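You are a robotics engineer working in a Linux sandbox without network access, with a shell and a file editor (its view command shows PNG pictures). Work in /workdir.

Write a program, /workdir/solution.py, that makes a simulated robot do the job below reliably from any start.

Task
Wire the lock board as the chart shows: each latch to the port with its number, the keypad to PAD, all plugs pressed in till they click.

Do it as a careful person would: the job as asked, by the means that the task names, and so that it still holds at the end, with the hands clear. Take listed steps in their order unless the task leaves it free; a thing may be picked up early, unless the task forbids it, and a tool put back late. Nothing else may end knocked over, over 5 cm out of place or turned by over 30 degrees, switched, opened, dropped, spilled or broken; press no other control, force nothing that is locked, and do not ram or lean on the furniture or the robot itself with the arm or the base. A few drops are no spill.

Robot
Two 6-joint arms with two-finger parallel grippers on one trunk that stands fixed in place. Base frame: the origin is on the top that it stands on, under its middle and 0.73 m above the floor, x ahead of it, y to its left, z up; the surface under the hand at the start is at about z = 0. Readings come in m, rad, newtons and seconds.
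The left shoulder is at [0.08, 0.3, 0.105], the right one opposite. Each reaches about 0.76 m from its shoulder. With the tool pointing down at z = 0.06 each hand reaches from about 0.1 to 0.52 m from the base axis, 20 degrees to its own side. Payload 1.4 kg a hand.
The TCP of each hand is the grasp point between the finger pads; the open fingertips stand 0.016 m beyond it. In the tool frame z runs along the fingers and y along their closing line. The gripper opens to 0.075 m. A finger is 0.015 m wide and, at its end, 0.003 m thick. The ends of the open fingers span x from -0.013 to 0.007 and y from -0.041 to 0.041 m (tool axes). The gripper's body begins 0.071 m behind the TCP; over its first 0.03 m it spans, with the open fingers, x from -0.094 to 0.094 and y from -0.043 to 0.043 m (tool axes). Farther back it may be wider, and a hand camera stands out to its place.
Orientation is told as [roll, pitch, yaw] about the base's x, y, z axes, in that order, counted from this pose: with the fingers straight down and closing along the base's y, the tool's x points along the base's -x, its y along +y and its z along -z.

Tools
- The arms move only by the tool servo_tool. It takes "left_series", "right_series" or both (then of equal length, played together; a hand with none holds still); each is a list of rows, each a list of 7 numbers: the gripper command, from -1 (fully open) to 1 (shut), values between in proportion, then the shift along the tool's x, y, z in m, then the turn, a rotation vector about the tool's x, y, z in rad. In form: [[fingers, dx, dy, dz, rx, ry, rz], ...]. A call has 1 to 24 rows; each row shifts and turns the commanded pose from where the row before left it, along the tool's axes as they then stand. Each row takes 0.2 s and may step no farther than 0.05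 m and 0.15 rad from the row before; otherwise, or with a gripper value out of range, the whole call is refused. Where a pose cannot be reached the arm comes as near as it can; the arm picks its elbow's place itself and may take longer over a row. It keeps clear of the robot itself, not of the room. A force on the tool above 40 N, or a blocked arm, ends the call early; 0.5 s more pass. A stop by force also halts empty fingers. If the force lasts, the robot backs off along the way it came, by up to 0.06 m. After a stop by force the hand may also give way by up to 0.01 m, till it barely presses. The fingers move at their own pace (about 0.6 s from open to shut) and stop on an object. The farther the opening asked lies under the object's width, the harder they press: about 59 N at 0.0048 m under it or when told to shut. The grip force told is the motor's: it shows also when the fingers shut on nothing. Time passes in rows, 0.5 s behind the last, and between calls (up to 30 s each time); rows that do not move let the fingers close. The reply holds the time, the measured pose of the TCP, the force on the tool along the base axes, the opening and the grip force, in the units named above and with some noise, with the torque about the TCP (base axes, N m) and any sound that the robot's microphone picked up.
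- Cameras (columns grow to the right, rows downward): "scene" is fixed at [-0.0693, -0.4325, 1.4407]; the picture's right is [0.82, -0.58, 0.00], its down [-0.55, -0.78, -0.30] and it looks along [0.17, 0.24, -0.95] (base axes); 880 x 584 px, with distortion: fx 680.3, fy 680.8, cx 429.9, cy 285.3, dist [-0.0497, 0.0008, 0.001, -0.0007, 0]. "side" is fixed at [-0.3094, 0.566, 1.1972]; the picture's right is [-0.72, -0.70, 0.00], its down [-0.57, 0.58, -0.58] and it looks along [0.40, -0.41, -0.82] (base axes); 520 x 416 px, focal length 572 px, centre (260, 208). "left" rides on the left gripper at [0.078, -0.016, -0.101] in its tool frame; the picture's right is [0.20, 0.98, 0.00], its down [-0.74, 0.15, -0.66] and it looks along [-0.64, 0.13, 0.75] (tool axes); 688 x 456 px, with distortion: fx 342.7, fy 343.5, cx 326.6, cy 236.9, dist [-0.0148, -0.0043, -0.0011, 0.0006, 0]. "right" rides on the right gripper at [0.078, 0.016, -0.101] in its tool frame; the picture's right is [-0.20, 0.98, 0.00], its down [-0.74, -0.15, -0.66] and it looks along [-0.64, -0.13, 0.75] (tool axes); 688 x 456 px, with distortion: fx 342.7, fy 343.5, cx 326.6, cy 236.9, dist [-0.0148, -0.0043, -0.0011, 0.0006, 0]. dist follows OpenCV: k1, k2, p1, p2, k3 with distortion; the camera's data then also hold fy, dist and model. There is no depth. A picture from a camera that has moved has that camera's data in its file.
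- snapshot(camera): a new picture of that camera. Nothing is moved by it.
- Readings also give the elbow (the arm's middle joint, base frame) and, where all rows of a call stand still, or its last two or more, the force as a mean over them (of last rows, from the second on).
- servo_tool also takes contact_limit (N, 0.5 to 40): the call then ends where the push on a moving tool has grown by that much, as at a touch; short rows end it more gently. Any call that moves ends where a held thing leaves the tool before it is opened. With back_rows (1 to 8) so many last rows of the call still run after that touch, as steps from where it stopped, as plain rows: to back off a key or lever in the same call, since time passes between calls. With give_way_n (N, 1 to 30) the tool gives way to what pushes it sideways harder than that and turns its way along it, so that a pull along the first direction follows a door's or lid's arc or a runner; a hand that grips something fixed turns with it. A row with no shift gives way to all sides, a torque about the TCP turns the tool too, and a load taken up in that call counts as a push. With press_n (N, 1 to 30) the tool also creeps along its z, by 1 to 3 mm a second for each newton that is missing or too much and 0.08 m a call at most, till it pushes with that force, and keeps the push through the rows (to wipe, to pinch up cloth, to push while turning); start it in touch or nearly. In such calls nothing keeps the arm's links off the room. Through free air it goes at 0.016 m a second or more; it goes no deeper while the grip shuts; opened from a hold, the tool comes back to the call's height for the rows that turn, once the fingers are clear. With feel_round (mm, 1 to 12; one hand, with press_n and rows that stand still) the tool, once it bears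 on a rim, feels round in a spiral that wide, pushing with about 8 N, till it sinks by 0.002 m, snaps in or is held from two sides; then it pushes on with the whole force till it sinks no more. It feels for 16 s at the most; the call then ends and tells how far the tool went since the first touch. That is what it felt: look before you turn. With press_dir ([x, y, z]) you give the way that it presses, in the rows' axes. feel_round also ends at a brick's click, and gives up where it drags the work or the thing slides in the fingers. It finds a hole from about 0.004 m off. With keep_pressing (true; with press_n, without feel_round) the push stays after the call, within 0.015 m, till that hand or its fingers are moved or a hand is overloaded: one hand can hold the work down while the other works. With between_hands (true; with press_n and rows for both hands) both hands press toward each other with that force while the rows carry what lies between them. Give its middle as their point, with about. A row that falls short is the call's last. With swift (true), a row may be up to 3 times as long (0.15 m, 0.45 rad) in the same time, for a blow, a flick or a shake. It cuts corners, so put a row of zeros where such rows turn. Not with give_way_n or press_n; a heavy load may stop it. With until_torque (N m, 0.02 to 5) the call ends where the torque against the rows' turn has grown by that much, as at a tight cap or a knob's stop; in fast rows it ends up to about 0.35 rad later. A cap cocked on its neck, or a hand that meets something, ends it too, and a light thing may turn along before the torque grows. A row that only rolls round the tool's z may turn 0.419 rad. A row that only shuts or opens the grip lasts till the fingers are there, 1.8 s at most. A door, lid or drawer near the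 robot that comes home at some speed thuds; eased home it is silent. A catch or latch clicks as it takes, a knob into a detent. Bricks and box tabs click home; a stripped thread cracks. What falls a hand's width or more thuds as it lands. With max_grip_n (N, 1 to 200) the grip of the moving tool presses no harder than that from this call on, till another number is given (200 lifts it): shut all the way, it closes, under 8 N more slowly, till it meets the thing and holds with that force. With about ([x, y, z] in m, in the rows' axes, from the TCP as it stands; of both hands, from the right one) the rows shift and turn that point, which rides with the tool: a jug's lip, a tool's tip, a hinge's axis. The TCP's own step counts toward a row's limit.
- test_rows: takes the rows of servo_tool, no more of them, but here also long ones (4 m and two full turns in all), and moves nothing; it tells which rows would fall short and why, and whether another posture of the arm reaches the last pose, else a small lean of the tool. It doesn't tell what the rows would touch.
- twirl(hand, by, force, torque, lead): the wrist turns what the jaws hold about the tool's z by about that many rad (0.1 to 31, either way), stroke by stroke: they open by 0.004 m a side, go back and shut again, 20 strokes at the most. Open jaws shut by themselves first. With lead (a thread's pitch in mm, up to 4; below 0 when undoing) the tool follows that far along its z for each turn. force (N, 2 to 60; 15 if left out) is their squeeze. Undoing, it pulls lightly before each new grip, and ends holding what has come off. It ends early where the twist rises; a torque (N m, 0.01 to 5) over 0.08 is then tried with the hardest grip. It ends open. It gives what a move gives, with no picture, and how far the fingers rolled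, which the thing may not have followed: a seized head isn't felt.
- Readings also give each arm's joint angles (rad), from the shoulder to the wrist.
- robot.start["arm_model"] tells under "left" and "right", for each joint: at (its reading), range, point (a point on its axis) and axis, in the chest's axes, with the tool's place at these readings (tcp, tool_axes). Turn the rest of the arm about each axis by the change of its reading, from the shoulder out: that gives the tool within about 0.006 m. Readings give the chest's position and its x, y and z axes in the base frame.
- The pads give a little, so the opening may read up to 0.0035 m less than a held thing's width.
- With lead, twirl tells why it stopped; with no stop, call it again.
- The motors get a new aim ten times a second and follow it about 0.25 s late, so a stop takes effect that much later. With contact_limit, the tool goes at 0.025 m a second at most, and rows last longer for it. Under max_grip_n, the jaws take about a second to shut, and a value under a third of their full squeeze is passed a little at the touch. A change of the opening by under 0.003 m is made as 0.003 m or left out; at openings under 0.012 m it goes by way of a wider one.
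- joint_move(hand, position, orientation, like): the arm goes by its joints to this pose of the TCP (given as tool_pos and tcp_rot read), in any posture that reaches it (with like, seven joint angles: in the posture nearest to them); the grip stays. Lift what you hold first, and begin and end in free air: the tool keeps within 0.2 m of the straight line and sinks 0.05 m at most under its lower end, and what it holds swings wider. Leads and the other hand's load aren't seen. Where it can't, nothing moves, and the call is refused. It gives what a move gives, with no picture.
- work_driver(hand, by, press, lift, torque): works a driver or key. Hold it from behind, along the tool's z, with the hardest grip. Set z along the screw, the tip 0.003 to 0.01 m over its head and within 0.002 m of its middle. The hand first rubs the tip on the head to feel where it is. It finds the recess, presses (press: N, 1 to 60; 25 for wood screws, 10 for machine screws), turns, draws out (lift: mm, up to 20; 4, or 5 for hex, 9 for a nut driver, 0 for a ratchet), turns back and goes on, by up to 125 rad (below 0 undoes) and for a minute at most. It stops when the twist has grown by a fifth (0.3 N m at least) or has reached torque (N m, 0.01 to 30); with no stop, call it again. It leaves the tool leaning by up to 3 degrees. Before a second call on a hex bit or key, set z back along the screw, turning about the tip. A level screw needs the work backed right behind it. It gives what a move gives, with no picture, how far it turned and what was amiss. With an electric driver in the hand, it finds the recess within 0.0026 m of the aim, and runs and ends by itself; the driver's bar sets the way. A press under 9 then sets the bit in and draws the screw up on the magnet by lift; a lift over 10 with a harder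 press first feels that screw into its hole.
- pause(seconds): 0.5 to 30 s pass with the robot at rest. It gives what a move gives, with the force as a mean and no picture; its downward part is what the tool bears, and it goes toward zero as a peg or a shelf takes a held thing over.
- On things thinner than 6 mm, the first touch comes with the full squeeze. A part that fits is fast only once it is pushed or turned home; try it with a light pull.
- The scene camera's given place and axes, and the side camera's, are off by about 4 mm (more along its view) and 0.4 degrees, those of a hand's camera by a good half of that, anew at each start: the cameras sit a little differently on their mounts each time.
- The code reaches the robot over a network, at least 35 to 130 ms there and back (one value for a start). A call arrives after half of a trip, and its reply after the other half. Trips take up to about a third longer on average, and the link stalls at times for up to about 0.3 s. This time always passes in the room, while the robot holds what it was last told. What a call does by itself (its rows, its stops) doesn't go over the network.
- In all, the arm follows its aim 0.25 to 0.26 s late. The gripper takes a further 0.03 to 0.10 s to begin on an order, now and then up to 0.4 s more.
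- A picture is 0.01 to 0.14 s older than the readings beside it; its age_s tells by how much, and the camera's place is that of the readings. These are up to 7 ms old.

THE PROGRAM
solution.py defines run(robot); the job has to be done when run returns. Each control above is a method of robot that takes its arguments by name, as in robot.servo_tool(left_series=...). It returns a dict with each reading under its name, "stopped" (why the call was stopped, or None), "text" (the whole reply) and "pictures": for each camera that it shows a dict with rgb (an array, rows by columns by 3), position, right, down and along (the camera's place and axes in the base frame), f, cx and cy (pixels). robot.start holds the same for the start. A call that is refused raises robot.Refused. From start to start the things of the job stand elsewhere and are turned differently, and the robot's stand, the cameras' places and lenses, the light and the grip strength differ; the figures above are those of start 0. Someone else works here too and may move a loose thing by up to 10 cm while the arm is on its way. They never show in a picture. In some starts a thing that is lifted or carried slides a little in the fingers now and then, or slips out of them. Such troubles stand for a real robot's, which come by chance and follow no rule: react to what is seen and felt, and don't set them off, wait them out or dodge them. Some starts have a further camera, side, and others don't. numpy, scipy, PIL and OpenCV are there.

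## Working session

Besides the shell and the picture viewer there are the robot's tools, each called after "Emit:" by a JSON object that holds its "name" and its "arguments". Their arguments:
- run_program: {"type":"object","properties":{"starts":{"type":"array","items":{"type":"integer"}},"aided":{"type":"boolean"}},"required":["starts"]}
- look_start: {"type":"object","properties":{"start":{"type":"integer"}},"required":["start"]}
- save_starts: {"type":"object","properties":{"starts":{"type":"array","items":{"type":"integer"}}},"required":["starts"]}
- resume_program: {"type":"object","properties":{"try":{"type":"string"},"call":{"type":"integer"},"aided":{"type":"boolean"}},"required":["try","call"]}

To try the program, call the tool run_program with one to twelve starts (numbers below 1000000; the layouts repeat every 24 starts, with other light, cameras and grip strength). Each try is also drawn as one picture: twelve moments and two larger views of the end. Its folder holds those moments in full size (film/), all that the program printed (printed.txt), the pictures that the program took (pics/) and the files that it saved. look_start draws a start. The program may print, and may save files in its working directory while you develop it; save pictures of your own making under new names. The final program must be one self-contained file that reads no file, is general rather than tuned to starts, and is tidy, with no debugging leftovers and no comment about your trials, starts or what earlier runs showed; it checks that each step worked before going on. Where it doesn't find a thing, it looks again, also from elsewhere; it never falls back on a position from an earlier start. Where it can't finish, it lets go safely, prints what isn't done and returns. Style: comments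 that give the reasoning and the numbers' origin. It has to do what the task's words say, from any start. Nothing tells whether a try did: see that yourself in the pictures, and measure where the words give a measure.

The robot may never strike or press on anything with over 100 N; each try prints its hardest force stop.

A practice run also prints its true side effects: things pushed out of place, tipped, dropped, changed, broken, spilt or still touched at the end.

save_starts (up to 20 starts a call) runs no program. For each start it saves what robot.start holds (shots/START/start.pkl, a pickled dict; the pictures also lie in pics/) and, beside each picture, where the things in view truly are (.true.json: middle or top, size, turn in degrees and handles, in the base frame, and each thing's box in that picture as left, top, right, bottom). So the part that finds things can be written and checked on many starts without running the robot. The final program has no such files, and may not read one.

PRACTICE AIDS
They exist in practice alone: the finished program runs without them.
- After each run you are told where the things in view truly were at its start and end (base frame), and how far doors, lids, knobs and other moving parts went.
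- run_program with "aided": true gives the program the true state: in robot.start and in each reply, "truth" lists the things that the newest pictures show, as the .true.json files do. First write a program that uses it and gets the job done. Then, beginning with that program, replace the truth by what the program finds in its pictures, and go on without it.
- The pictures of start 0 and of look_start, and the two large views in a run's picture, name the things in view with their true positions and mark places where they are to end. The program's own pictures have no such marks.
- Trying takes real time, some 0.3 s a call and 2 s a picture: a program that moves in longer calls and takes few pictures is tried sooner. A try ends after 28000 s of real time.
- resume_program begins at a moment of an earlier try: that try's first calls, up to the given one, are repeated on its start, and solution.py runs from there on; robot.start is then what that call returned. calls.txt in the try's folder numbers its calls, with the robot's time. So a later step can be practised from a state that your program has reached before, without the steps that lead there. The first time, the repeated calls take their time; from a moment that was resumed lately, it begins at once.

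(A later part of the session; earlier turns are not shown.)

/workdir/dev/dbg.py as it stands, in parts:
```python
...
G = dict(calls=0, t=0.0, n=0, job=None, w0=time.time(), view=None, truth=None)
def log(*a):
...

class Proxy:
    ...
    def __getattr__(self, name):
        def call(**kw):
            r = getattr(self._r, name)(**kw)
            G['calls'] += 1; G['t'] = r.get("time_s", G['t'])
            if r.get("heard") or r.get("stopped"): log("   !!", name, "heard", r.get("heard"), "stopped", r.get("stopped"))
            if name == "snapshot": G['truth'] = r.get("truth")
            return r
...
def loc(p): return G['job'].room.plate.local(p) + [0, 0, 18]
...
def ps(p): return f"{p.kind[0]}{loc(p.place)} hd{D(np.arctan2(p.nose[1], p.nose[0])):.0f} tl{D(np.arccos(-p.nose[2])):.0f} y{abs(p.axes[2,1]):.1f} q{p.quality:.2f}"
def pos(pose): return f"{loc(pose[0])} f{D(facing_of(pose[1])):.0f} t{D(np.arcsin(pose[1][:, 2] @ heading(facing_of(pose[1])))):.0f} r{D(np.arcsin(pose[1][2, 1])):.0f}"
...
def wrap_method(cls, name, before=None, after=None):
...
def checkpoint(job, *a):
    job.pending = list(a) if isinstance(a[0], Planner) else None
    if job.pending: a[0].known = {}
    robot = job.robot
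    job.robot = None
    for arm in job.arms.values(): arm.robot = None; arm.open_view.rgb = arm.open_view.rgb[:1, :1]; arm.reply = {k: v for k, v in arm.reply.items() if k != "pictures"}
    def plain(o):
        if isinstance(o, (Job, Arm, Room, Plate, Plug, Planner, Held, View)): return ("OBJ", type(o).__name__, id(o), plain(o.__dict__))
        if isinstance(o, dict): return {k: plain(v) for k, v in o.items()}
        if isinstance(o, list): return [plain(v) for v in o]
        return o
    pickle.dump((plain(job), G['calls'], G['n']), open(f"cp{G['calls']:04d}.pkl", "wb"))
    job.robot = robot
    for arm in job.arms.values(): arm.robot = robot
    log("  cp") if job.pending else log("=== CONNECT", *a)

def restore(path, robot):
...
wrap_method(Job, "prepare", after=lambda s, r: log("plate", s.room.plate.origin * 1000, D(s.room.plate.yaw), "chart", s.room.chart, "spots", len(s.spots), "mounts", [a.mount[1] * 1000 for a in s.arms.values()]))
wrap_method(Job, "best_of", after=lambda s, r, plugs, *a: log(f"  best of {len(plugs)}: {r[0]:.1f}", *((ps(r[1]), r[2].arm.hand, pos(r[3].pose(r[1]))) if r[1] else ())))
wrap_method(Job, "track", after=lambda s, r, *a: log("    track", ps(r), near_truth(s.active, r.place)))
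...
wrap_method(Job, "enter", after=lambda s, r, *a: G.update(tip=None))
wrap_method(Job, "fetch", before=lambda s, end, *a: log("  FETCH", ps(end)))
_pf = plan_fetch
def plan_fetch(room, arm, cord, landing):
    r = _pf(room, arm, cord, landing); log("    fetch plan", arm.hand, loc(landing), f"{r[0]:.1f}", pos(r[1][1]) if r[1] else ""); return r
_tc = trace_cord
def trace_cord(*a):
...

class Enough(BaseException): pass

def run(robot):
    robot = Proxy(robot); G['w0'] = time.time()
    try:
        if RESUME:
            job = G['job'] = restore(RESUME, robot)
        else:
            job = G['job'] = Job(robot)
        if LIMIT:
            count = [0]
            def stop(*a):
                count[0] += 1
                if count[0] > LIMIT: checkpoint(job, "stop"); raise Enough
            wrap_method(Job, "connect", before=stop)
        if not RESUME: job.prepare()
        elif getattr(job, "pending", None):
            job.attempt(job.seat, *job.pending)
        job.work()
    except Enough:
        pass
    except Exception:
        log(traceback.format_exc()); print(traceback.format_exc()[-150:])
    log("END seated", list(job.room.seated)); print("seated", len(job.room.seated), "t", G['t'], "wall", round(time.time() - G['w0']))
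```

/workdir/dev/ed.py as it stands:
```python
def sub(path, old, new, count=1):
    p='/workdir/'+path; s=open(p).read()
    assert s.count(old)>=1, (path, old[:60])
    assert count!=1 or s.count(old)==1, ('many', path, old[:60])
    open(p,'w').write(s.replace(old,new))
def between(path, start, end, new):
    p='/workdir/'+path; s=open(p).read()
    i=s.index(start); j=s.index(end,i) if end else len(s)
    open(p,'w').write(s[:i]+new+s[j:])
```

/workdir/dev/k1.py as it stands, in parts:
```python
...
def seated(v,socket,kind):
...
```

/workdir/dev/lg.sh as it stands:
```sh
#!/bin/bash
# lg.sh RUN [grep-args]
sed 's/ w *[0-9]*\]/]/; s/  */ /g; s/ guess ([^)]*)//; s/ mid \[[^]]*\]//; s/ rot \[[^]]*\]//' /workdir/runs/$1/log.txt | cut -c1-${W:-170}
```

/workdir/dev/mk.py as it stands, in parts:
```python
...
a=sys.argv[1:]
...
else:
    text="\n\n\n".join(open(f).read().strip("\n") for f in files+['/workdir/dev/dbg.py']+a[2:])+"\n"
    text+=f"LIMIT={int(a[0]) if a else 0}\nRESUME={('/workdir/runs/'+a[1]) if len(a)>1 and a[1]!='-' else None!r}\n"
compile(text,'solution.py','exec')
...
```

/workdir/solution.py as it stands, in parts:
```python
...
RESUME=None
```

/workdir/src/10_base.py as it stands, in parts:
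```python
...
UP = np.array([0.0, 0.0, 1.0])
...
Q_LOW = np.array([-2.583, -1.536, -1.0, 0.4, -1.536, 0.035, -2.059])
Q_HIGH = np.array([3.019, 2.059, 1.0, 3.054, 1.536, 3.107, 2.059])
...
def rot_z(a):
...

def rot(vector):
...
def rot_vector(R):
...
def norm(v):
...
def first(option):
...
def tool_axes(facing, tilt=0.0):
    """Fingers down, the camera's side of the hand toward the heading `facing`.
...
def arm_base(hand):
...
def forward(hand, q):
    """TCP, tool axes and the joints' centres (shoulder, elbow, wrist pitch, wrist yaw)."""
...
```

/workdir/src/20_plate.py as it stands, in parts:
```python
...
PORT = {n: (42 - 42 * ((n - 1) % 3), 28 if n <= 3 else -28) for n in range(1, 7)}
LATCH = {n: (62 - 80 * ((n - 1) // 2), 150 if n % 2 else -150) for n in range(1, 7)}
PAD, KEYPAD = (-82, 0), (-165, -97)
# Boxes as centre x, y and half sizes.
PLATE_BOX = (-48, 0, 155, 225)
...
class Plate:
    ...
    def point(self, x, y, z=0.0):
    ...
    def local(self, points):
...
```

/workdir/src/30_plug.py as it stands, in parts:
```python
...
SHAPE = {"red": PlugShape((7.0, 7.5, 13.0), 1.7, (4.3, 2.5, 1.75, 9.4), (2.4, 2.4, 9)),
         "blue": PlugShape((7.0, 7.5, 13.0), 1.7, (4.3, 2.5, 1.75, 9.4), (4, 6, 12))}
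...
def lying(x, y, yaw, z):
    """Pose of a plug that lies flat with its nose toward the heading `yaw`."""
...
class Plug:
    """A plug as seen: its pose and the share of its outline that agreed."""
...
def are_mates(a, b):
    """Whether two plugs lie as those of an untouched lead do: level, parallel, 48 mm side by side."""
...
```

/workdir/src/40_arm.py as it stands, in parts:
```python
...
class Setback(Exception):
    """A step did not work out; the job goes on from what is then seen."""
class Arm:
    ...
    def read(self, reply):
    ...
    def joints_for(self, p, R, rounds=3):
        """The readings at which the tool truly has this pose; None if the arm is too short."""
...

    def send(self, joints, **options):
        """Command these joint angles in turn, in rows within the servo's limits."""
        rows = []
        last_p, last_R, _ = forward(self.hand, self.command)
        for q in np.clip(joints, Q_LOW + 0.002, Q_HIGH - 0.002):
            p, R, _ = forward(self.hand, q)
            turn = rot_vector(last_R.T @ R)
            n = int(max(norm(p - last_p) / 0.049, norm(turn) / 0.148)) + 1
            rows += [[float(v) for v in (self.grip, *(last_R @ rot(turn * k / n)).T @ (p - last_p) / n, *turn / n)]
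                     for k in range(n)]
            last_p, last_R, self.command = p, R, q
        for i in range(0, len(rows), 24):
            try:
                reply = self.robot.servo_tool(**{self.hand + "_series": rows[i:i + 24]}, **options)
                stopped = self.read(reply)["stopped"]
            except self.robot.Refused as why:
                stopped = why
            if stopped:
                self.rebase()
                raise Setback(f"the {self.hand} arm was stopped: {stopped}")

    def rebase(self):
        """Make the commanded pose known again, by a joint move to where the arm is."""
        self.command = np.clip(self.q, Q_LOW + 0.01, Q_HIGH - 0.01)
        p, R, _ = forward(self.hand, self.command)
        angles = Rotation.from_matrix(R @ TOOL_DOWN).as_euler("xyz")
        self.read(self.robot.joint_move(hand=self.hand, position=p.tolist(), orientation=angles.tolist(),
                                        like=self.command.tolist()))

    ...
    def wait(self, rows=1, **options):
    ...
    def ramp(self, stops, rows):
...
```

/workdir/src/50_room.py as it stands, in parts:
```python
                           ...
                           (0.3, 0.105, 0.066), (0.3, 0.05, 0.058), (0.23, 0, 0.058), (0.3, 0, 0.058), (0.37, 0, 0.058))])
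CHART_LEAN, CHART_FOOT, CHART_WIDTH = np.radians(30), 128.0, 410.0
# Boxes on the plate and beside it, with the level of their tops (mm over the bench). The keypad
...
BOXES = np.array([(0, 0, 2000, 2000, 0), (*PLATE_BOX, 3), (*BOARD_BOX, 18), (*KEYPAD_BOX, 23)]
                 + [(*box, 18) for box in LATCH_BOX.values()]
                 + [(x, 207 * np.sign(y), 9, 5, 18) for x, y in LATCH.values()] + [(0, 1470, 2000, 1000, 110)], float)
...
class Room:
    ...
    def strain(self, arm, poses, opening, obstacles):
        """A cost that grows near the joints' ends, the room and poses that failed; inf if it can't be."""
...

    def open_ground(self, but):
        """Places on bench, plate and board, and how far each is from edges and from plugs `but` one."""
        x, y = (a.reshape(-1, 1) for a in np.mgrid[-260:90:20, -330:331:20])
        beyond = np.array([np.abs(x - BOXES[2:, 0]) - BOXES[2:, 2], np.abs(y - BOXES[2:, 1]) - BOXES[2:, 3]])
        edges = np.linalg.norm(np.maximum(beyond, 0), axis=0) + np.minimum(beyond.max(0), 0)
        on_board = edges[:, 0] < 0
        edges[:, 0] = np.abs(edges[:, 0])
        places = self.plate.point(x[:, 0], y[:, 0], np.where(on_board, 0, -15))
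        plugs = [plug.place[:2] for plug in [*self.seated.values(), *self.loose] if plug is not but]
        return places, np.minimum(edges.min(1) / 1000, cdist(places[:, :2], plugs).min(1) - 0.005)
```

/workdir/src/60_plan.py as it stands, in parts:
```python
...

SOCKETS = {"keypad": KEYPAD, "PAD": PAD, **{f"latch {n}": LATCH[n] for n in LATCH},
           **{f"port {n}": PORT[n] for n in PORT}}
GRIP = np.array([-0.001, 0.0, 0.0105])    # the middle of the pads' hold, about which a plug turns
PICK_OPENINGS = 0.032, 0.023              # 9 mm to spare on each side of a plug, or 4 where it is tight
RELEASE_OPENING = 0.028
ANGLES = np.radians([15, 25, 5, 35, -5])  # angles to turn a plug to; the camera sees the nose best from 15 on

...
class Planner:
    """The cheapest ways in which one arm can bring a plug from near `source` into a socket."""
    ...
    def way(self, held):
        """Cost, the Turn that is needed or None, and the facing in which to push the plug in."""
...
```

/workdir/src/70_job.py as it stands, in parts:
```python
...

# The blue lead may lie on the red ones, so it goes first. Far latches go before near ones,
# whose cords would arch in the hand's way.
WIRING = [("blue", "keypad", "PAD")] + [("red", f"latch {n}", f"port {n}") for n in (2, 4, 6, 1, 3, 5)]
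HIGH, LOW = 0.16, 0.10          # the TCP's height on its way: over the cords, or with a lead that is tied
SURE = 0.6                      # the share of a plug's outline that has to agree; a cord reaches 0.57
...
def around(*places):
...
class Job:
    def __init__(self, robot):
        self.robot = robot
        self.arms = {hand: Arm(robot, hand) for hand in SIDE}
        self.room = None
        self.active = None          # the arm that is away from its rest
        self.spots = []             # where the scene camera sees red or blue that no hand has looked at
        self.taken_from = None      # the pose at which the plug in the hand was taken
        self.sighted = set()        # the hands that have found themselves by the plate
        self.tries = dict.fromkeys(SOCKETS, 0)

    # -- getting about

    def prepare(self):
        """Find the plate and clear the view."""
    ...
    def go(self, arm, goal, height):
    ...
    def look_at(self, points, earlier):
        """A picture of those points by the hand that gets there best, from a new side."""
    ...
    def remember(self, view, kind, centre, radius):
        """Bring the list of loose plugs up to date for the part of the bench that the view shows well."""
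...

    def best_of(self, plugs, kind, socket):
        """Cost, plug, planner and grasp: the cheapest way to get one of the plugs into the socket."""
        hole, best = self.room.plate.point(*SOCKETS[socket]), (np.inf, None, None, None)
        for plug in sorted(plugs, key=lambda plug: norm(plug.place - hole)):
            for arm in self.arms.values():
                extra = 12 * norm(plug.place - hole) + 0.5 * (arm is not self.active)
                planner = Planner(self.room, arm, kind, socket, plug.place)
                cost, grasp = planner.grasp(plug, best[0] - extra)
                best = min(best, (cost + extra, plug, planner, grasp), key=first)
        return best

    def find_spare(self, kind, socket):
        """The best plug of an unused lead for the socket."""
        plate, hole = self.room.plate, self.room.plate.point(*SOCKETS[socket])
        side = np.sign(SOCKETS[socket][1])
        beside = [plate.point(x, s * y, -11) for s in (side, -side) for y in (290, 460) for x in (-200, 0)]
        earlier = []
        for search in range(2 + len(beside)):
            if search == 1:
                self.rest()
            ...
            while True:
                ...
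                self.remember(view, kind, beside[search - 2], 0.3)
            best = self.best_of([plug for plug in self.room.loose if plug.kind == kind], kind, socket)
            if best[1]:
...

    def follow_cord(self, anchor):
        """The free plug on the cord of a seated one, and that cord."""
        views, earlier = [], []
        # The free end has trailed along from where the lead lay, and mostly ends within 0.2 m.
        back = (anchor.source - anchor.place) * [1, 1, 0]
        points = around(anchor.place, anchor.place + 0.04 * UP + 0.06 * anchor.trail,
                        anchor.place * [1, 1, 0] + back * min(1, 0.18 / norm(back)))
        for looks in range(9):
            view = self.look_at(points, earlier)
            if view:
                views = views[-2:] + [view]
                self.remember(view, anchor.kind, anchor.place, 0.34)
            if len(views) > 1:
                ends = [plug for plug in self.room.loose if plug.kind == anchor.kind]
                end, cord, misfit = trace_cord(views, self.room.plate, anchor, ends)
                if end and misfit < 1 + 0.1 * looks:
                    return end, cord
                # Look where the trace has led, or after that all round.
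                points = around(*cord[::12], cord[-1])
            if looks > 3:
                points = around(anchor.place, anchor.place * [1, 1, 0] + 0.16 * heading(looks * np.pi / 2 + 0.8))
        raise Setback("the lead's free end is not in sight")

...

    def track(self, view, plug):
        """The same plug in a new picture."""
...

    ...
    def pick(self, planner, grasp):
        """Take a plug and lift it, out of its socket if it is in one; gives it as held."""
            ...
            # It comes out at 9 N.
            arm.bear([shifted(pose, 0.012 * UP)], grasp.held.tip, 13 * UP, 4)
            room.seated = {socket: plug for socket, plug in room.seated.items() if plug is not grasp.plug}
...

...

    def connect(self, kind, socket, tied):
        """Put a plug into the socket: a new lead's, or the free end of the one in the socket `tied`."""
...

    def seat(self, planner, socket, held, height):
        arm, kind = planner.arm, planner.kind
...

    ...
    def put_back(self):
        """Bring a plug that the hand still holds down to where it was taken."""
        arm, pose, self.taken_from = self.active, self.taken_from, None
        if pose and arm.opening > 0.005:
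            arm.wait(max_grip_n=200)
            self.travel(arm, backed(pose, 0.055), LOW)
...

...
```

```bash
cd /workdir/dev; cat > e.py <<'E'
from ed import *
# --- arm: notice rows that fall short
between('src/40_arm.py', "    def send(self, joints, **options):", "    def rebase(self):", '''    def send(self, joints, **options):
        """Command these joint angles in turn, in rows within the servo's limits."""
        rows = []
        last_p, last_R, _ = forward(self.hand, self.command)
        for q in np.clip(joints, Q_LOW + 0.002, Q_HIGH - 0.002):
            p, R, _ = forward(self.hand, q)
            turn = rot_vector(last_R.T @ R)
            n = int(max(norm(p - last_p) / 0.049, norm(turn) / 0.148)) + 1
            rows += [[float(v) for v in (self.grip, *(last_R @ rot(turn * k / n)).T @ (p - last_p) / n, *turn / n)]
                     for k in range(n)]
            last_p, last_R, self.command = p, R, q
        for i in range(0, len(rows), 24):
            try:
                reply = self.read(self.robot.servo_tool(**{self.hand + "_series": rows[i:i + 24]}, **options))
                stopped, short = reply["stopped"], "out of reach" in reply["text"]
            except self.robot.Refused as why:
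                stopped, short = why, False
            if stopped or short:
                missed = norm(self.command - self.q) > 0.1 or i + 24 < len(rows)
                self.rebase()
                if stopped or missed:
                    raise Setback(f"the {self.hand} arm was stopped: {stopped or 'out of reach'}")

''')
# --- room: landing places, hanging poses
between('src/50_room.py', "    def open_ground(self, but):", None, '''    def open_ground(self):
        """Places on bench, plate and board, and how far each is from edges, chart, plugs and wired cords."""
        x, y = (a.reshape(-1, 1) for a in np.mgrid[-260:90:20, -330:331:20])
        beyond = np.array([np.abs(x - BOXES[2:, 0]) - BOXES[2:, 2], np.abs(y - BOXES[2:, 1]) - BOXES[2:, 3]])
        edges = np.linalg.norm(np.maximum(beyond, 0), axis=0) + np.minimum(beyond.max(0), 0)
        on_board = edges[:, 0] < 0
        edges[:, 0] = np.abs(edges[:, 0])
        # The hand needs 30 mm more room before the chart than a finger does.
        chart = np.max([CHART_FOOT - x, self.chart[0] - y, y - self.chart[1]], 0) - 30
        places = self.plate.point(x[:, 0], y[:, 0], np.where(on_board, 0, -16))
        taken = [plug.place for plug in [*self.seated.values(), *self.loose]] + [
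            place for _, a, b in WIRING if a in self.seated and b in self.seated
            for place in np.linspace(self.seated[a].place, self.seated[b].place, 6)]
        return places, np.hstack([edges / 1000, chart / 1000, cdist(places, np.reshape(taken, (-1, 3))) - 0.01]).min(1)

    def hanging(self, arm, place, levels):
        """Joint angles that hang a held lead over `place` from each of the levels; None if there are none.

        The hand has to lean outward to get so high. It rolls so that the cord leaves it sideways.
        """
        x, y, _ = place - arm_base(arm.hand)
        obstacles, options = self.obstacles(arm), []
        for lean, roll in itertools.product(np.radians(range(45, 91, 5)), (1.7, -1.7)):
            R = tool_axes(np.arctan2(y, x) + np.pi, -lean) @ rot_z(roll)
            poses = [(np.r_[(place - R @ HANG)[:2], level], R) for level in levels]
            cost = self.strain(arm, poses, 0.015, obstacles)
            if cost < np.inf:
                joints = [arm.joints_for(*pose) for pose in poses]
                options.append((cost + 2 * lean + 0.3 * norm(joints[0] - arm.q), joints))
        return min(options, key=first)[1] if options else None
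''')
sub('src/50_room.py', "CHART_LEAN, CHART_FOOT", """HANG = np.array([-0.04, 0.0, -0.04])      # where a held lead's cord turns downward from the leaning hand
CHART_LEAN, CHART_FOOT""")
between('src/60_plan.py', "\n\ndef plan_fetch(", None, "")
sub('src/70_job.py', """# The blue lead may lie on the red ones, so it goes first. Far latches go before near ones,
# whose cords would arch in the hand's way.
WIRING = [("blue", "keypad", "PAD")] + [("red", f"latch {n}", f"port {n}") for n in (2, 4, 6, 1, 3, 5)]
""", "")
sub('src/60_plan.py', """SOCKETS = {"keypad": KEYPAD, "PAD": PAD, **{f"latch {n}": LATCH[n] for n in LATCH},
           **{f"port {n}": PORT[n] for n in PORT}}
""", "")
sub('src/20_plate.py', "# Boxes as centre x, y and half sizes.", """SOCKETS = {"keypad": KEYPAD, "PAD": PAD, **{f"latch {n}": LATCH[n] for n in LATCH},
           **{f"port {n}": PORT[n] for n in PORT}}
# The blue lead may lie on the red ones, so it goes first. Far latches go before near ones,
# whose cords would arch in the hand's way.
WIRING = [("blue", "keypad", "PAD")] + [("red", f"latch {n}", f"port {n}") for n in (2, 4, 6, 1, 3, 5)]
# Boxes as centre x, y and half sizes.""")
between('src/70_job.py', "    def best_of(self, plugs, kind, socket):", "    def find_spare(", '''    def best_of(self, plugs, socket):
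        """Cost, Planner and Grasp: the cheapest way to get one of the plugs into the socket."""
        plate, best = self.room.plate, (np.inf, None, None)
        hole = plate.point(*SOCKETS[socket])
        for plug in sorted(plugs, key=lambda plug: norm(plug.place - hole)):
            # A plug that is left behind near the chart tends to be dragged against it.
            left = max([plate.local(other.place)[0] - 75 for other in plugs if are_mates(plug, other)] + [0])
            for arm in self.arms.values():
                extra = 12 * norm(plug.place - hole) + 0.06 * left + 0.5 * (arm is not self.active)
                planner = Planner(self.room, arm, plug.kind, socket, plug.place)
                cost, grasp = planner.grasp(plug, best[0] - extra)
                best = min(best, (cost + extra, planner, grasp), key=first)
        return best

''')
sub('src/70_job.py', '"""The best plug of an unused lead for the socket."""', '"""Planner and Grasp for the best plug of an unused lead."""')
sub('src/70_job.py', "if plug.kind == kind], kind, socket)", "if plug.kind == kind], socket)")
between('src/70_job.py', "    def follow_cord(self, anchor):", "    def track(", '''    def follow_cord(self, anchor):
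        """The free plug on the cord of a seated one, or None."""
        views, earlier = [], []
        # The free end has trailed along from where the lead lay, and mostly ends within 0.2 m.
        back = (anchor.source - anchor.place) * [1, 1, 0]
        points = around(anchor.place, anchor.place + 0.04 * UP + 0.06 * anchor.trail,
                        anchor.place * [1, 1, 0] + back * 0.18 / max(norm(back), 0.18))
        for looks in range(6):
            view = self.look_at(points, earlier)
            if view:
                views = views[-2:] + [view]
                self.remember(view, anchor.kind, anchor.place, 0.34)
            if len(views) > 1:
                ends = [plug for plug in self.room.loose if plug.kind == anchor.kind]
                end, cord, misfit = trace_cord(views, self.room.plate, anchor, ends)
                if end and misfit < 1 + 0.1 * looks:
                    return end
                points = around(*cord[::12], cord[-1])
        return None

''')
between('src/70_job.py', "    def connect(self, kind, socket, tied):", "    def seat(", '''    def lay_out(self, tied, socket):
        """Bring a free end that is out of sight or reach to where it can be taken for `socket`.

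        The lead is pulled out of `tied`, lifted till it hangs, let down on open ground and plugged in again.
        """
        anchor = self.room.seated[tied]
        _, planner, grasp = self.best_of([anchor], tied)
        if planner is None:
            raise Setback(f"the plug in {tied} can't be taken out")
        arm, (places, clear), options = planner.arm, self.room.open_ground(), []
        ways = (places - planner.hole) * [1, 1, 0]
        far = np.linalg.norm(ways, axis=1)
        # The plug comes down within about 40 mm of the aim, and lies with its nose away from the socket.
        worth = np.where((0.11 < far) & (far < 0.19), np.minimum(clear, 0.05), -1)
        for _ in range(8):
            k = worth.argmax()
            # The lead hangs 0.27 m long: it passes over the other cords from 0.39 m and lies down from 0.25 m.
            joints = self.room.hanging(arm, places[k], (0.39, 0.32, 0.25))
            if joints:
                pose = lying(*places[k, :2], np.arctan2(ways[k, 1], ways[k, 0]), places[k, 2] + 0.007)
                cost = min(self.best_of([Plug(anchor.kind, pose, 1.0)], socket)[0], 20)
                options.append((cost - 150 * worth[k], places[k], joints))
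            worth[np.linalg.norm(places - places[k], axis=1) < 0.05] = -1
        if not options:
            raise Setback("there is no room to lay the lead out")
        _, planner.source, joints = min(options, key=first)
        held = self.pick(planner, grasp)
        self.go(arm, joints[0], 0.39)
        arm.wait(8)
        arm.ramp(joints[1:], [4, 4])
        self.seat(planner, tied, held, LOW)

    def connect(self, kind, socket, tied):
        """Put a plug into the socket: a new lead's, or the free end of the one in the socket `tied`."""
        if tied:
            end = self.follow_cord(self.room.seated[tied]) if self.tries[socket] % 4 else None
            cost, planner, grasp = self.best_of([end] if end else [], socket)
            # At first a grasp that barely fits is not worth the risk.
            if cost > (14 if self.tries[socket] == 1 else 30):
                return self.lay_out(tied, socket)
        else:
            planner, grasp = self.find_spare(kind, socket)
        return self.seat(planner, socket, self.pick(planner, grasp), LOW if tied else HIGH)

''')
sub('src/70_job.py', "grasp.held.tip, 13 * UP, 4)", "grasp.held.tip, 10 * UP, 4)")
sub('src/70_job.py', """        if pose and arm.opening > 0.005:
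""", """        if pose:
            self.spots += [(kind, pose[0]) for kind in SHAPE]
        if pose and arm.opening > 0.005:
""")
sub('src/70_job.py', "        arm, pose, self.taken_from = self.active, self.taken_from, None", "        arm, pose, self.taken_from = self.active, self.taken_from, None")
# --- debug
s=open('/workdir/dev/dbg.py').read()
s=s.replace('''*((ps(r[1]), r[2].arm.hand, pos(r[3].pose(r[1]))) if r[1] else ())''','''*((ps(r[2].plug), r[1].arm.hand, pos(r[2].pose(r[2].plug))) if r[1] else ())''')
i=s.index('wrap_method(Job, "fetch"'); j=s.index('_tc = trace_cord')
s=s[:i]+'''wrap_method(Job, "lay_out", before=lambda s, *a: log("  LAYOUT", *a))
wrap_method(Room, "hanging", after=lambda s, r, arm, place, *a: log("    hang", loc(place), r is not None))
'''+s[j:]
s=s.replace('''            if name == "snapshot"''','''            if "out of reach" in r.get("text", ""): log("   !! short", [l for l in r["text"].splitlines() if "out of reach" in l][0][-130:])
            if name == "snapshot"''')
s=s.replace('''        if not RESUME: job.prepare()''','''        bad = [0]
        def many(*a):
            bad[0] += 1
            if bad[0] > SETBACKS: log("  RECOVER (last)", traceback.format_exc().strip().splitlines()[-1]); raise Enough
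        wrap_method(Job, "recover", before=many)
        wrap_method(Job, "lay_out", before=lambda *a: bad.__setitem__(0, bad[0] + 0.5))
        if not RESUME: job.prepare()''')
s=s.replace('''log("  cp") if job.pending''','''log("  cp", "source", loc(a[0].source)) if job.pending''')
s=s.replace("class Enough(BaseException): pass","class Enough(BaseException): pass\nSETBACKS = 5")
open('/workdir/dev/dbg.py','w').write(s)
E
python3 e.py; cd ..; python3 dev/mk.py 2 027_start10/cp0141.pkl; python3 dev/lint.py
```

```text
2165 lines
```

Emit:
{"name": "resume_program", "arguments": {"try": "027_start10", "call": 141}}

```text
start 10: the program ran to its end; ended at 321 s after 56 calls; force stops 0; side effects: none; picture: runs/031_start10/film.png
truly, at the start (base frame, m): red lead middle [0.227, 0.368, 0.003]; red plug middle [0.215, 0.272, 0.007], turned 7.0 degrees; red plug middle [0.263, 0.278, 0.007], turned 7.0 degrees; red lead middle [0.235, -0.446, 0.005]; red plug middle [0.264, -0.354, 0.007], turned 178.0 degrees; red plug middle [0.217, -0.35, 0.007], turned 176.0 degrees; red lead middle [0.338, 0.372, 0.003]; red plug middle [0.309, 0.279, 0.007], turned -4.0 degrees; red plug middle [0.357, 0.276, 0.007], turned -4.0 degrees; red lead middle [0.317, -0.42, 0.003]; red plug middle [0.358, -0.332, 0.007], turned 169.0 degrees; red plug middle [0.31, -0.323, 0.007], turned 169.0 degrees; red lead middle [0.494, 0.317, 0.003]; red plug middle [0.458, 0.228, 0.007], turned -8.0 degrees; red plug middle [0.505, 0.221, 0.007], turned -8.0 degrees; red lead middle [0.484, -0.438, 0.003]
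truly, at the end (base frame, m): red lead middle [0.227, 0.368, 0.003]; red plug middle [0.215, 0.272, 0.007], turned 7.0 degrees; red plug middle [0.263, 0.278, 0.007], turned 7.0 degrees; red lead middle [0.27, -0.177, 0.018]; red plug middle [0.259, -0.265, 0.012], turned -2.0 degrees; red plug middle [0.278, -0.275, 0.009], turned 3.0 degrees; red lead middle [0.338, 0.372, 0.003]; red plug middle [0.309, 0.279, 0.007], turned -4.0 degrees; red plug middle [0.357, 0.276, 0.007], turned -4.0 degrees; red lead middle [0.317, -0.42, 0.003]; red plug middle [0.358, -0.332, 0.007], turned 169.0 degrees; red plug middle [0.31, -0.323, 0.007], turned 170.0 degrees; red lead middle [0.494, 0.317, 0.003]; red plug middle [0.458, 0.228, 0.007], turned -8.0 degrees; red plug middle [0.505, 0.221, 0.007], turned -8.0 degrees; red lead middle [0.43, -0.08, 0.066]
Setback: the plug can't be taken as it lies
seated 4 t 320.7 wall 109
```

```bash
cd /workdir; W=150 dev/lg.sh 031_start10
```

```text
[ 141 0.0] === CONNECT red port 2 latch 2
[ 143 238.0] v47 right [ 40. -219.6 153.7] f180 t-15 r-0 marks 3 d[0.1 1.2 0.4] 
[ 143 238.0] plugs (0.4s) r[ 135.9 -270. 10. ] hd-134 tl90 y0.6 q0.83
[ 145 243.1] v48 right [ 58. -182.6 150.6] f-60 t30 r1 marks 7 d[-0.5 -0.2 -0.7] 
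[ 145 243.1] plugs (1.6s) r[ -96.1 -277.8 8.9] hd79 tl91 y0.0 q0.95; r[ -49.6 -286.5 8.6] hd79 tl90 y0.0 q0.95; r[ 132. -269.1 16. ] hd-86 tl52 y0.3 q
[ 145 243.1] trace None steps 48 misfit 0.26 last [ 217.7 -171.5 0.4] zmax 131
[ 147 249.0] v49 right [ 96.7 -234.5 163.2] f-119 t-30 r0 marks 23 d[-0.4 2.2 0.3] 
[ 147 249.0] plugs (0.7s) r[313.7 59.2 18.1] hd156 tl46 y0.2 q0.65; r[303.2 52.5 17.6] hd160 tl50 y0.4 q0.41
[ 147 249.0] trace r[ 132. -269.1 16. ] hd-86 tl52 y0.3 q0.90 steps 50 misfit 0.28 last [ 128.8 -253.6 28.3] zmax 148
[ 147 249.0] best of 1: 8.3 r[ 132. -269.1 16. ] hd-86 tl52 y0.3 q0.90 right [ 123.7 -264. 24.3] f-144 t-10 r-47
[ 149 253.7] v50 right [ 93.8 -238.9 64.3] f-145 t-11 r-48 marks 0 d[0. 0. 0.] 
[ 149 253.7] plugs (0.1s) r[ 124.5 -269.8 7.9] hd-54 tl90 y1.0 q0.94
[ 149 253.7] track r[ 124.5 -269.8 7.9] hd-54 tl90 y1.0 q0.94 
[ 149 253.7] grasp 20.0 [ 115.8 -266.8 19. ] f153 t-20 r6 (x-4.9 y0.0 z13.5 a-75) 0.032
[ 152 259.0] v51 right [ 94.2 -263. 71.3] f153 t-19 r6 marks 0 d[0. 0. 0.] 
[ 152 259.0] track r[ 129.9 -273.1 5.9] hd-72 tl87 y1.0 q0.87 
[ 152 259.0] grasp inf
[ 152 259.0] RECOVER <run_path>.Setback: the plug can't be taken as it lies
[ 155 263.1] === CONNECT red port 2 latch 2
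[ 157 264.8] v52 right [ 38.8 -223.4 156.3] f179 t-15 r0 marks 3 d[ 0.1 -1. 0.7] 
[ 157 264.8] plugs (0.1s) r[ 128.7 -271.3 7.6] hd-74 tl89 y0.0 q0.84
[ 159 269.6] v53 right [ 57.4 -179.2 151.2] f-60 t30 r0 marks 7 d[-0.8 -0. -0.9] 
[ 159 269.6] plugs (1.5s) r[ -49.6 -286.5 8.7] hd79 tl90 y0.0 q0.95; r[ -96.2 -277.8 8.8] hd79 tl90 y0.0 q0.95; r[ 128. -269.8 11.9] hd-68 tl83 y1.0 q
[ 159 269.6] trace None steps 48 misfit 0.66 last [ 160.6 -147. 42.8] zmax 85
[ 161 275.3] v54 right [ 84.5 -229.6 142.7] f-120 t-30 r-0 marks 24 d[-0.2 1.9 0.5] 
[ 161 275.3] plugs (0.1s) r[ 128.5 -266.2 6.2] hd-76 tl91 y1.0 q0.45
[ 161 275.3] trace r[ 128. -269.8 11.9] hd-68 tl83 y1.0 q0.79 steps 50 misfit 0.47 last [ 118.7 -249.3 14.6] zmax 92
[ 161 275.3] best of 1: 18.5 r[ 128. -269.8 11.9] hd-68 tl83 y1.0 q0.79 right [ 120.1 -268.1 23.8] f124 t-3 r25
[ 163 281.8] v55 right [ 99.4 -280.6 76.5] f123 t-4 r25 marks 0 d[0. 0. 0.] 
[ 163 281.8] track r[ 127.6 -271.9 10.8] hd-69 tl81 y0.1 q0.83 
[ 163 281.8] grasp inf
[ 165 283.9] v56 right [ 111.7 -273.9 39.3] f123 t-3 r25 marks 0 d[0. 0. 0.] 
[ 165 283.9] track r[ 126.2 -268.4 10. ] hd-69 tl81 y1.0 q0.80 
[ 167 284.9] v57 right [ 111.1 -269.9 37.6] f124 t-3 r25 marks 0 d[0. 0. 0.] 
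[ 167 284.9] track r[ 128.5 -269.9 9.6] hd-69 tl84 y1.0 q0.90 
[ 172 289.3] v58 right [ 97.5 -278.4 70. ] f124 t-3 r25 marks 0 d[0. 0. 0.] 
[ 172 289.3] held (x-9.4 y0.3 z17.4 a-92 n) q0.81 open 12.9/57.0 tip [ 120.6 -301.8 56.8] 
[ 172 289.3] cp source [ 128. -269.8 11.9]
[ 172 289.3] TURN (x-9.4 y0.3 z17.4 a-92 n) -> -5 at [ -4. -132. 18.] way [ 0. -1. 0.] tilts [40.5 0. ]
[ 174 292.6] v59 right [ -5.4 -113.8 70.9] f89 t40 r-0 marks 15 d[ 0.8 -1.6 -0.3] 
[ 174 292.6] held (x-9.4 y0.3 z17.3 a-92 n) q0.70 open 12.9/57.1 tip [ -5.4 -127.2 38.1] 
[ 179 299.2] bear [ 0. -4. 0.] aim [ -4. -141.1 13.3] got [ -5. -145.1 10.8] F [-2.6 3.5 -0.2]
[ 180 299.2] v60 right [ -5.2 -129.2 43.5] f90 t40 r0 marks 12 d[-0. 2.3 0. ] 
[ 180 299.2] held (x-6.1 y0.2 z20.7 a-65 n) q0.66 open 13.7/4.2 tip [ -5.1 -130.1 3.9] 
[ 181 301.2] bear [ 0. -3. 0.] aim [ -4. -142.2 12.5] got [ -6.1 -147. 11.2] F [ 1. 0.3 -2.2]
[ 182 301.2] v61 right [ -5.8 -137.4 49.1] f89 t26 r-1 marks 11 d[ 0.1 -0.9 -0.2] 
[ 182 301.2] held (x-0.4 y-0.1 z24.6 a-43 n) q0.44 open 13.7/3.8 tip [ -6.2 -133.5 5.8] 
[ 182 301.2] held (x1.6 y0.1 z23.8 a-23 n) q0.59 open 13.7/3.8 tip [ -5.9 -124.7 6.4] 
[ 183 303.2] bear [ 0. -0.2 0. ] aim [ -4. -143.4 10.5] got [ -6.8 -138.5 14.1] F [-0.8 -0.2 -2.6]
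[ 184 303.2] v62 right [ -6.2 -132.4 59.1] f90 t1 r0 marks 7 d[ 0.9 -0.2 0.9] 
[ 184 303.2] held (x4.3 y0.0 z23.9 a-6 n) q0.59 open 13.7/4.5 tip [ -5.9 -129.3 13.4] 
[ 184 303.2] held (x3.4 y0.2 z21.7 a9 n) q0.55 open 13.7/4.5 tip [ -5.8 -124.7 15.9] 
[ 186 306.1] INSERT port 2 (x4.3 y0.0 z23.9 a-6 n) facing 105
[ 188 307.7] v63 right [-4.2 6.8 89.6] f104 t3 r-1 marks 20 d[ 0.9 -3. -1.8] 
[ 188 307.7] held (x5.0 y0.3 z23.6 a-9 n) q0.86 open 12.6/57.0 tip [-5.4 10.5 44.4] 
[ 189 311.2] land [-9.6 22.5 17. ] F [-2.8 -2.5 6.4]
[ 190 311.2] v64 right [-7.9 15.1 62.2] f105 t8 r-0 marks 15 d[-0.3 0.4 0.5] TIP [-9.9 23. 17.5]
[ 190 311.2] held (x5.1 y0.3 z23.5 a-9 n) q0.86 open 12.6/57.1 tip [-9.9 23. 17.7] 
[ 190 311.2] GAUGED (x5.3 y0.4 z23.2 a-9 n) tip [-9.9 23.1 18. ]
[ 191 314.5] land [ 0.9 27.5 16.5] F [1. 1.8 6.5]
[ 192 314.5] v65 right [ 1.7 19.7 60.2] f105 t9 r0 marks 12 d[-0.9 0.9 -0.4] TIP [-0.1 28.3 16.1]
[ 193 316.2] !! servo_tool heard snap stopped None
[ 193 316.2] bear [ -0. -0. -18.] aim [ 0. 28. 9.] got [-1.8 28.3 6. ] F [ 1.5 -0.7 18.7]
[ 197 320.7] === CONNECT stop
[ 197 320.7] END seated ['keypad', 'PAD', 'latch 2', 'port 2']
```

```bash
cd /workdir/dev; cat > e.py <<'E'
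from ed import *
sub('src/70_job.py', """            # At first a grasp that barely fits is not worth the risk.
            if cost > (14 if self.tries[socket] == 1 else 30):
                return self.lay_out(tied, socket)
""", """            # A grasp that barely fits is worth the risk only once the lead has been laid out.
            if cost > (25 if socket in self.laid_out else 13):
                self.laid_out.add(socket)
                return self.lay_out(tied, socket)
""")
sub('src/70_job.py', """        self.tries = dict.fromkeys(SOCKETS, 0)
""", """        self.tries = dict.fromkeys(SOCKETS, 0)
        self.laid_out = set()       # the sockets for which a free end has been laid out
""")
s=open('/workdir/dev/dbg.py').read()
s=s.replace('''            job = G['job'] = restore(RESUME, robot)
''','''            paths = ['/workdir/runs/' + p for p in RESUME.split(',')]
            miss = lambda p: sum(norm(a.q - robot.start[h + "_joint angles"]) for h, a in restore(p, robot).arms.items())
            job = G['job'] = restore(min(paths, key=miss), robot)
            job.__dict__.setdefault("laid_out", set())
            for k in job.tries: job.tries[k] = PRESET.get(k, job.tries[k])
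''')
s=s.replace("SETBACKS = 5","SETBACKS = 5\nPRESET = {}")
open('/workdir/dev/dbg.py','w').write(s)
s=open('/workdir/dev/mk.py').read()
s=s.replace("('/workdir/runs/'+a[1])","a[1]")
open('/workdir/dev/mk.py','w').write(s)
E
python3 e.py; cd ..; echo "PRESET={'port 2':3,'PAD':3}" > dev/x_pre.py; ls runs/027_start1/*.pkl | head -8; W=100 dev/lg.sh 027_start1 | grep CONNECT | head -5; python3 dev/mk.py 2 027_start10/cp0141.pkl,027_start1/cp0073.pkl dev/x_pre.py
```

```text
runs/027_start1/cp0003.pkl
runs/027_start1/cp0016.pkl
runs/027_start1/cp0027.pkl
runs/027_start1/cp0073.pkl
runs/027_start1/cp0078.pkl
runs/027_start1/cp0098.pkl
runs/027_start1/cp0121.pkl
runs/027_start1/cp0133.pkl
[ 3 5.9] === CONNECT blue keypad None
[ 16 28.2] === CONNECT blue keypad None
[ 73 103.5] === CONNECT blue PAD keypad
[ 78 114.1] === CONNECT blue PAD keypad
[ 121 175.6] === CONNECT red latch 2 None
2175 lines
```

Emit:
{"name": "resume_program", "arguments": {"try": "027_start10", "call": 141}}

```text
start 10: the program ran to its end; ended at 325 s after 52 calls; force stops 0; side effects: none; picture: runs/032_start10/film.png
truly, at the start (base frame, m): red lead middle [0.227, 0.368, 0.003]; red plug middle [0.215, 0.272, 0.007], turned 7.0 degrees; red plug middle [0.263, 0.278, 0.007], turned 7.0 degrees; red lead middle [0.235, -0.446, 0.005]; red plug middle [0.264, -0.354, 0.007], turned 178.0 degrees; red plug middle [0.217, -0.35, 0.007], turned 176.0 degrees; red lead middle [0.338, 0.372, 0.003]; red plug middle [0.309, 0.279, 0.007], turned -4.0 degrees; red plug middle [0.357, 0.276, 0.007], turned -4.0 degrees; red lead middle [0.317, -0.42, 0.003]; red plug middle [0.358, -0.332, 0.007], turned 169.0 degrees; red plug middle [0.31, -0.323, 0.007], turned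 169.0 degrees; red lead middle [0.494, 0.317, 0.003]; red plug middle [0.458, 0.228, 0.007], turned -8.0 degrees; red plug middle [0.505, 0.221, 0.007], turned -8.0 degrees; red lead middle [0.484, -0.438, 0.003]
truly, at the end (base frame, m): red lead middle [0.227, 0.368, 0.003]; red plug middle [0.215, 0.272, 0.007], turned 7.0 degrees; red plug middle [0.263, 0.278, 0.007], turned 7.0 degrees; red lead middle [0.27, -0.177, 0.018]; red plug middle [0.259, -0.265, 0.012], turned -2.0 degrees; red plug middle [0.278, -0.275, 0.009], turned 3.0 degrees; red lead middle [0.338, 0.372, 0.003]; red plug middle [0.309, 0.279, 0.007], turned -4.0 degrees; red plug middle [0.357, 0.276, 0.007], turned -4.0 degrees; red lead middle [0.317, -0.42, 0.003]; red plug middle [0.358, -0.332, 0.007], turned 169.0 degrees; red plug middle [0.31, -0.323, 0.007], turned 170.0 degrees; red lead middle [0.494, 0.317, 0.003]; red plug middle [0.458, 0.228, 0.007], turned -8.0 degrees; red plug middle [0.505, 0.221, 0.007], turned -8.0 degrees; red lead middle [0.466, -0.064, 0.042]
Setback: the right arm was stopped: stopped in row 4 (right hand): the held thing left the tool; the commanded pose is now the measured one
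seated 3 t 324.4 wall 116
```

Emit:
{"name": "resume_program", "arguments": {"try": "027_start1", "call": 73}}

```text
start 1: the program ran to its end; ended at 214 s after 70 calls; force stops 1, the hardest at 40 N; side effects: lock blue lead6 is still touched; picture: runs/033_start1/film.png
truly, at the start (base frame, m): red lead middle [0.154, 0.64, 0.003]; red plug middle [0.174, 0.545, 0.007], turned 26.0 degrees; red plug middle [0.217, 0.567, 0.007], turned 26.0 degrees; red lead middle [0.118, -0.085, 0.003]; red plug middle [0.173, -0.017, 0.007], turned 157.0 degrees; red plug middle [0.129, 0.002, 0.007], turned 157.0 degrees; red lead middle [0.292, 0.674, 0.003]; red plug middle [0.276, 0.578, 0.007], turned 5.0 degrees; red plug middle [0.324, 0.582, 0.007], turned 5.0 degrees; red lead middle [0.322, -0.115, 0.003]; red plug middle [0.338, -0.019, 0.007], turned -175.0 degrees; red plug middle [0.29, -0.023, 0.007], turned -175.0 degrees; red lead middle [0.494, 0.614, 0.003]; red plug middle [0.461, 0.522, 0.007], turned -5.0 degrees; red plug middle [0.509, 0.518, 0.007], turned -5.0 degrees; red lead middle [0.419, -0.153, 0.003]
truly, at the end (base frame, m): red lead middle [0.154, 0.64, 0.003]; red plug middle [0.174, 0.545, 0.007], turned 26.0 degrees; red plug middle [0.217, 0.567, 0.007], turned 26.0 degrees; red lead middle [0.117, -0.087, 0.003]; red plug middle [0.173, -0.021, 0.007], turned 157.0 degrees; red plug middle [0.129, 0.002, 0.007], turned 157.0 degrees; red lead middle [0.292, 0.674, 0.003]; red plug middle [0.276, 0.578, 0.007], turned 5.0 degrees; red plug middle [0.324, 0.582, 0.007], turned 5.0 degrees; red lead middle [0.322, -0.115, 0.003]; red plug middle [0.29, -0.023, 0.007], turned -175.0 degrees; red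 lead middle [0.494, 0.614, 0.003]; red plug middle [0.461, 0.522, 0.007], turned -5.0 degrees; red plug middle [0.509, 0.518, 0.007], turned -5.0 degrees; red lead middle [0.419, -0.153, 0.003]; red plug middle [0.463, -0.067, 0.007], turned 167.0 degrees
seated 2 t 213.7 wall 175
```

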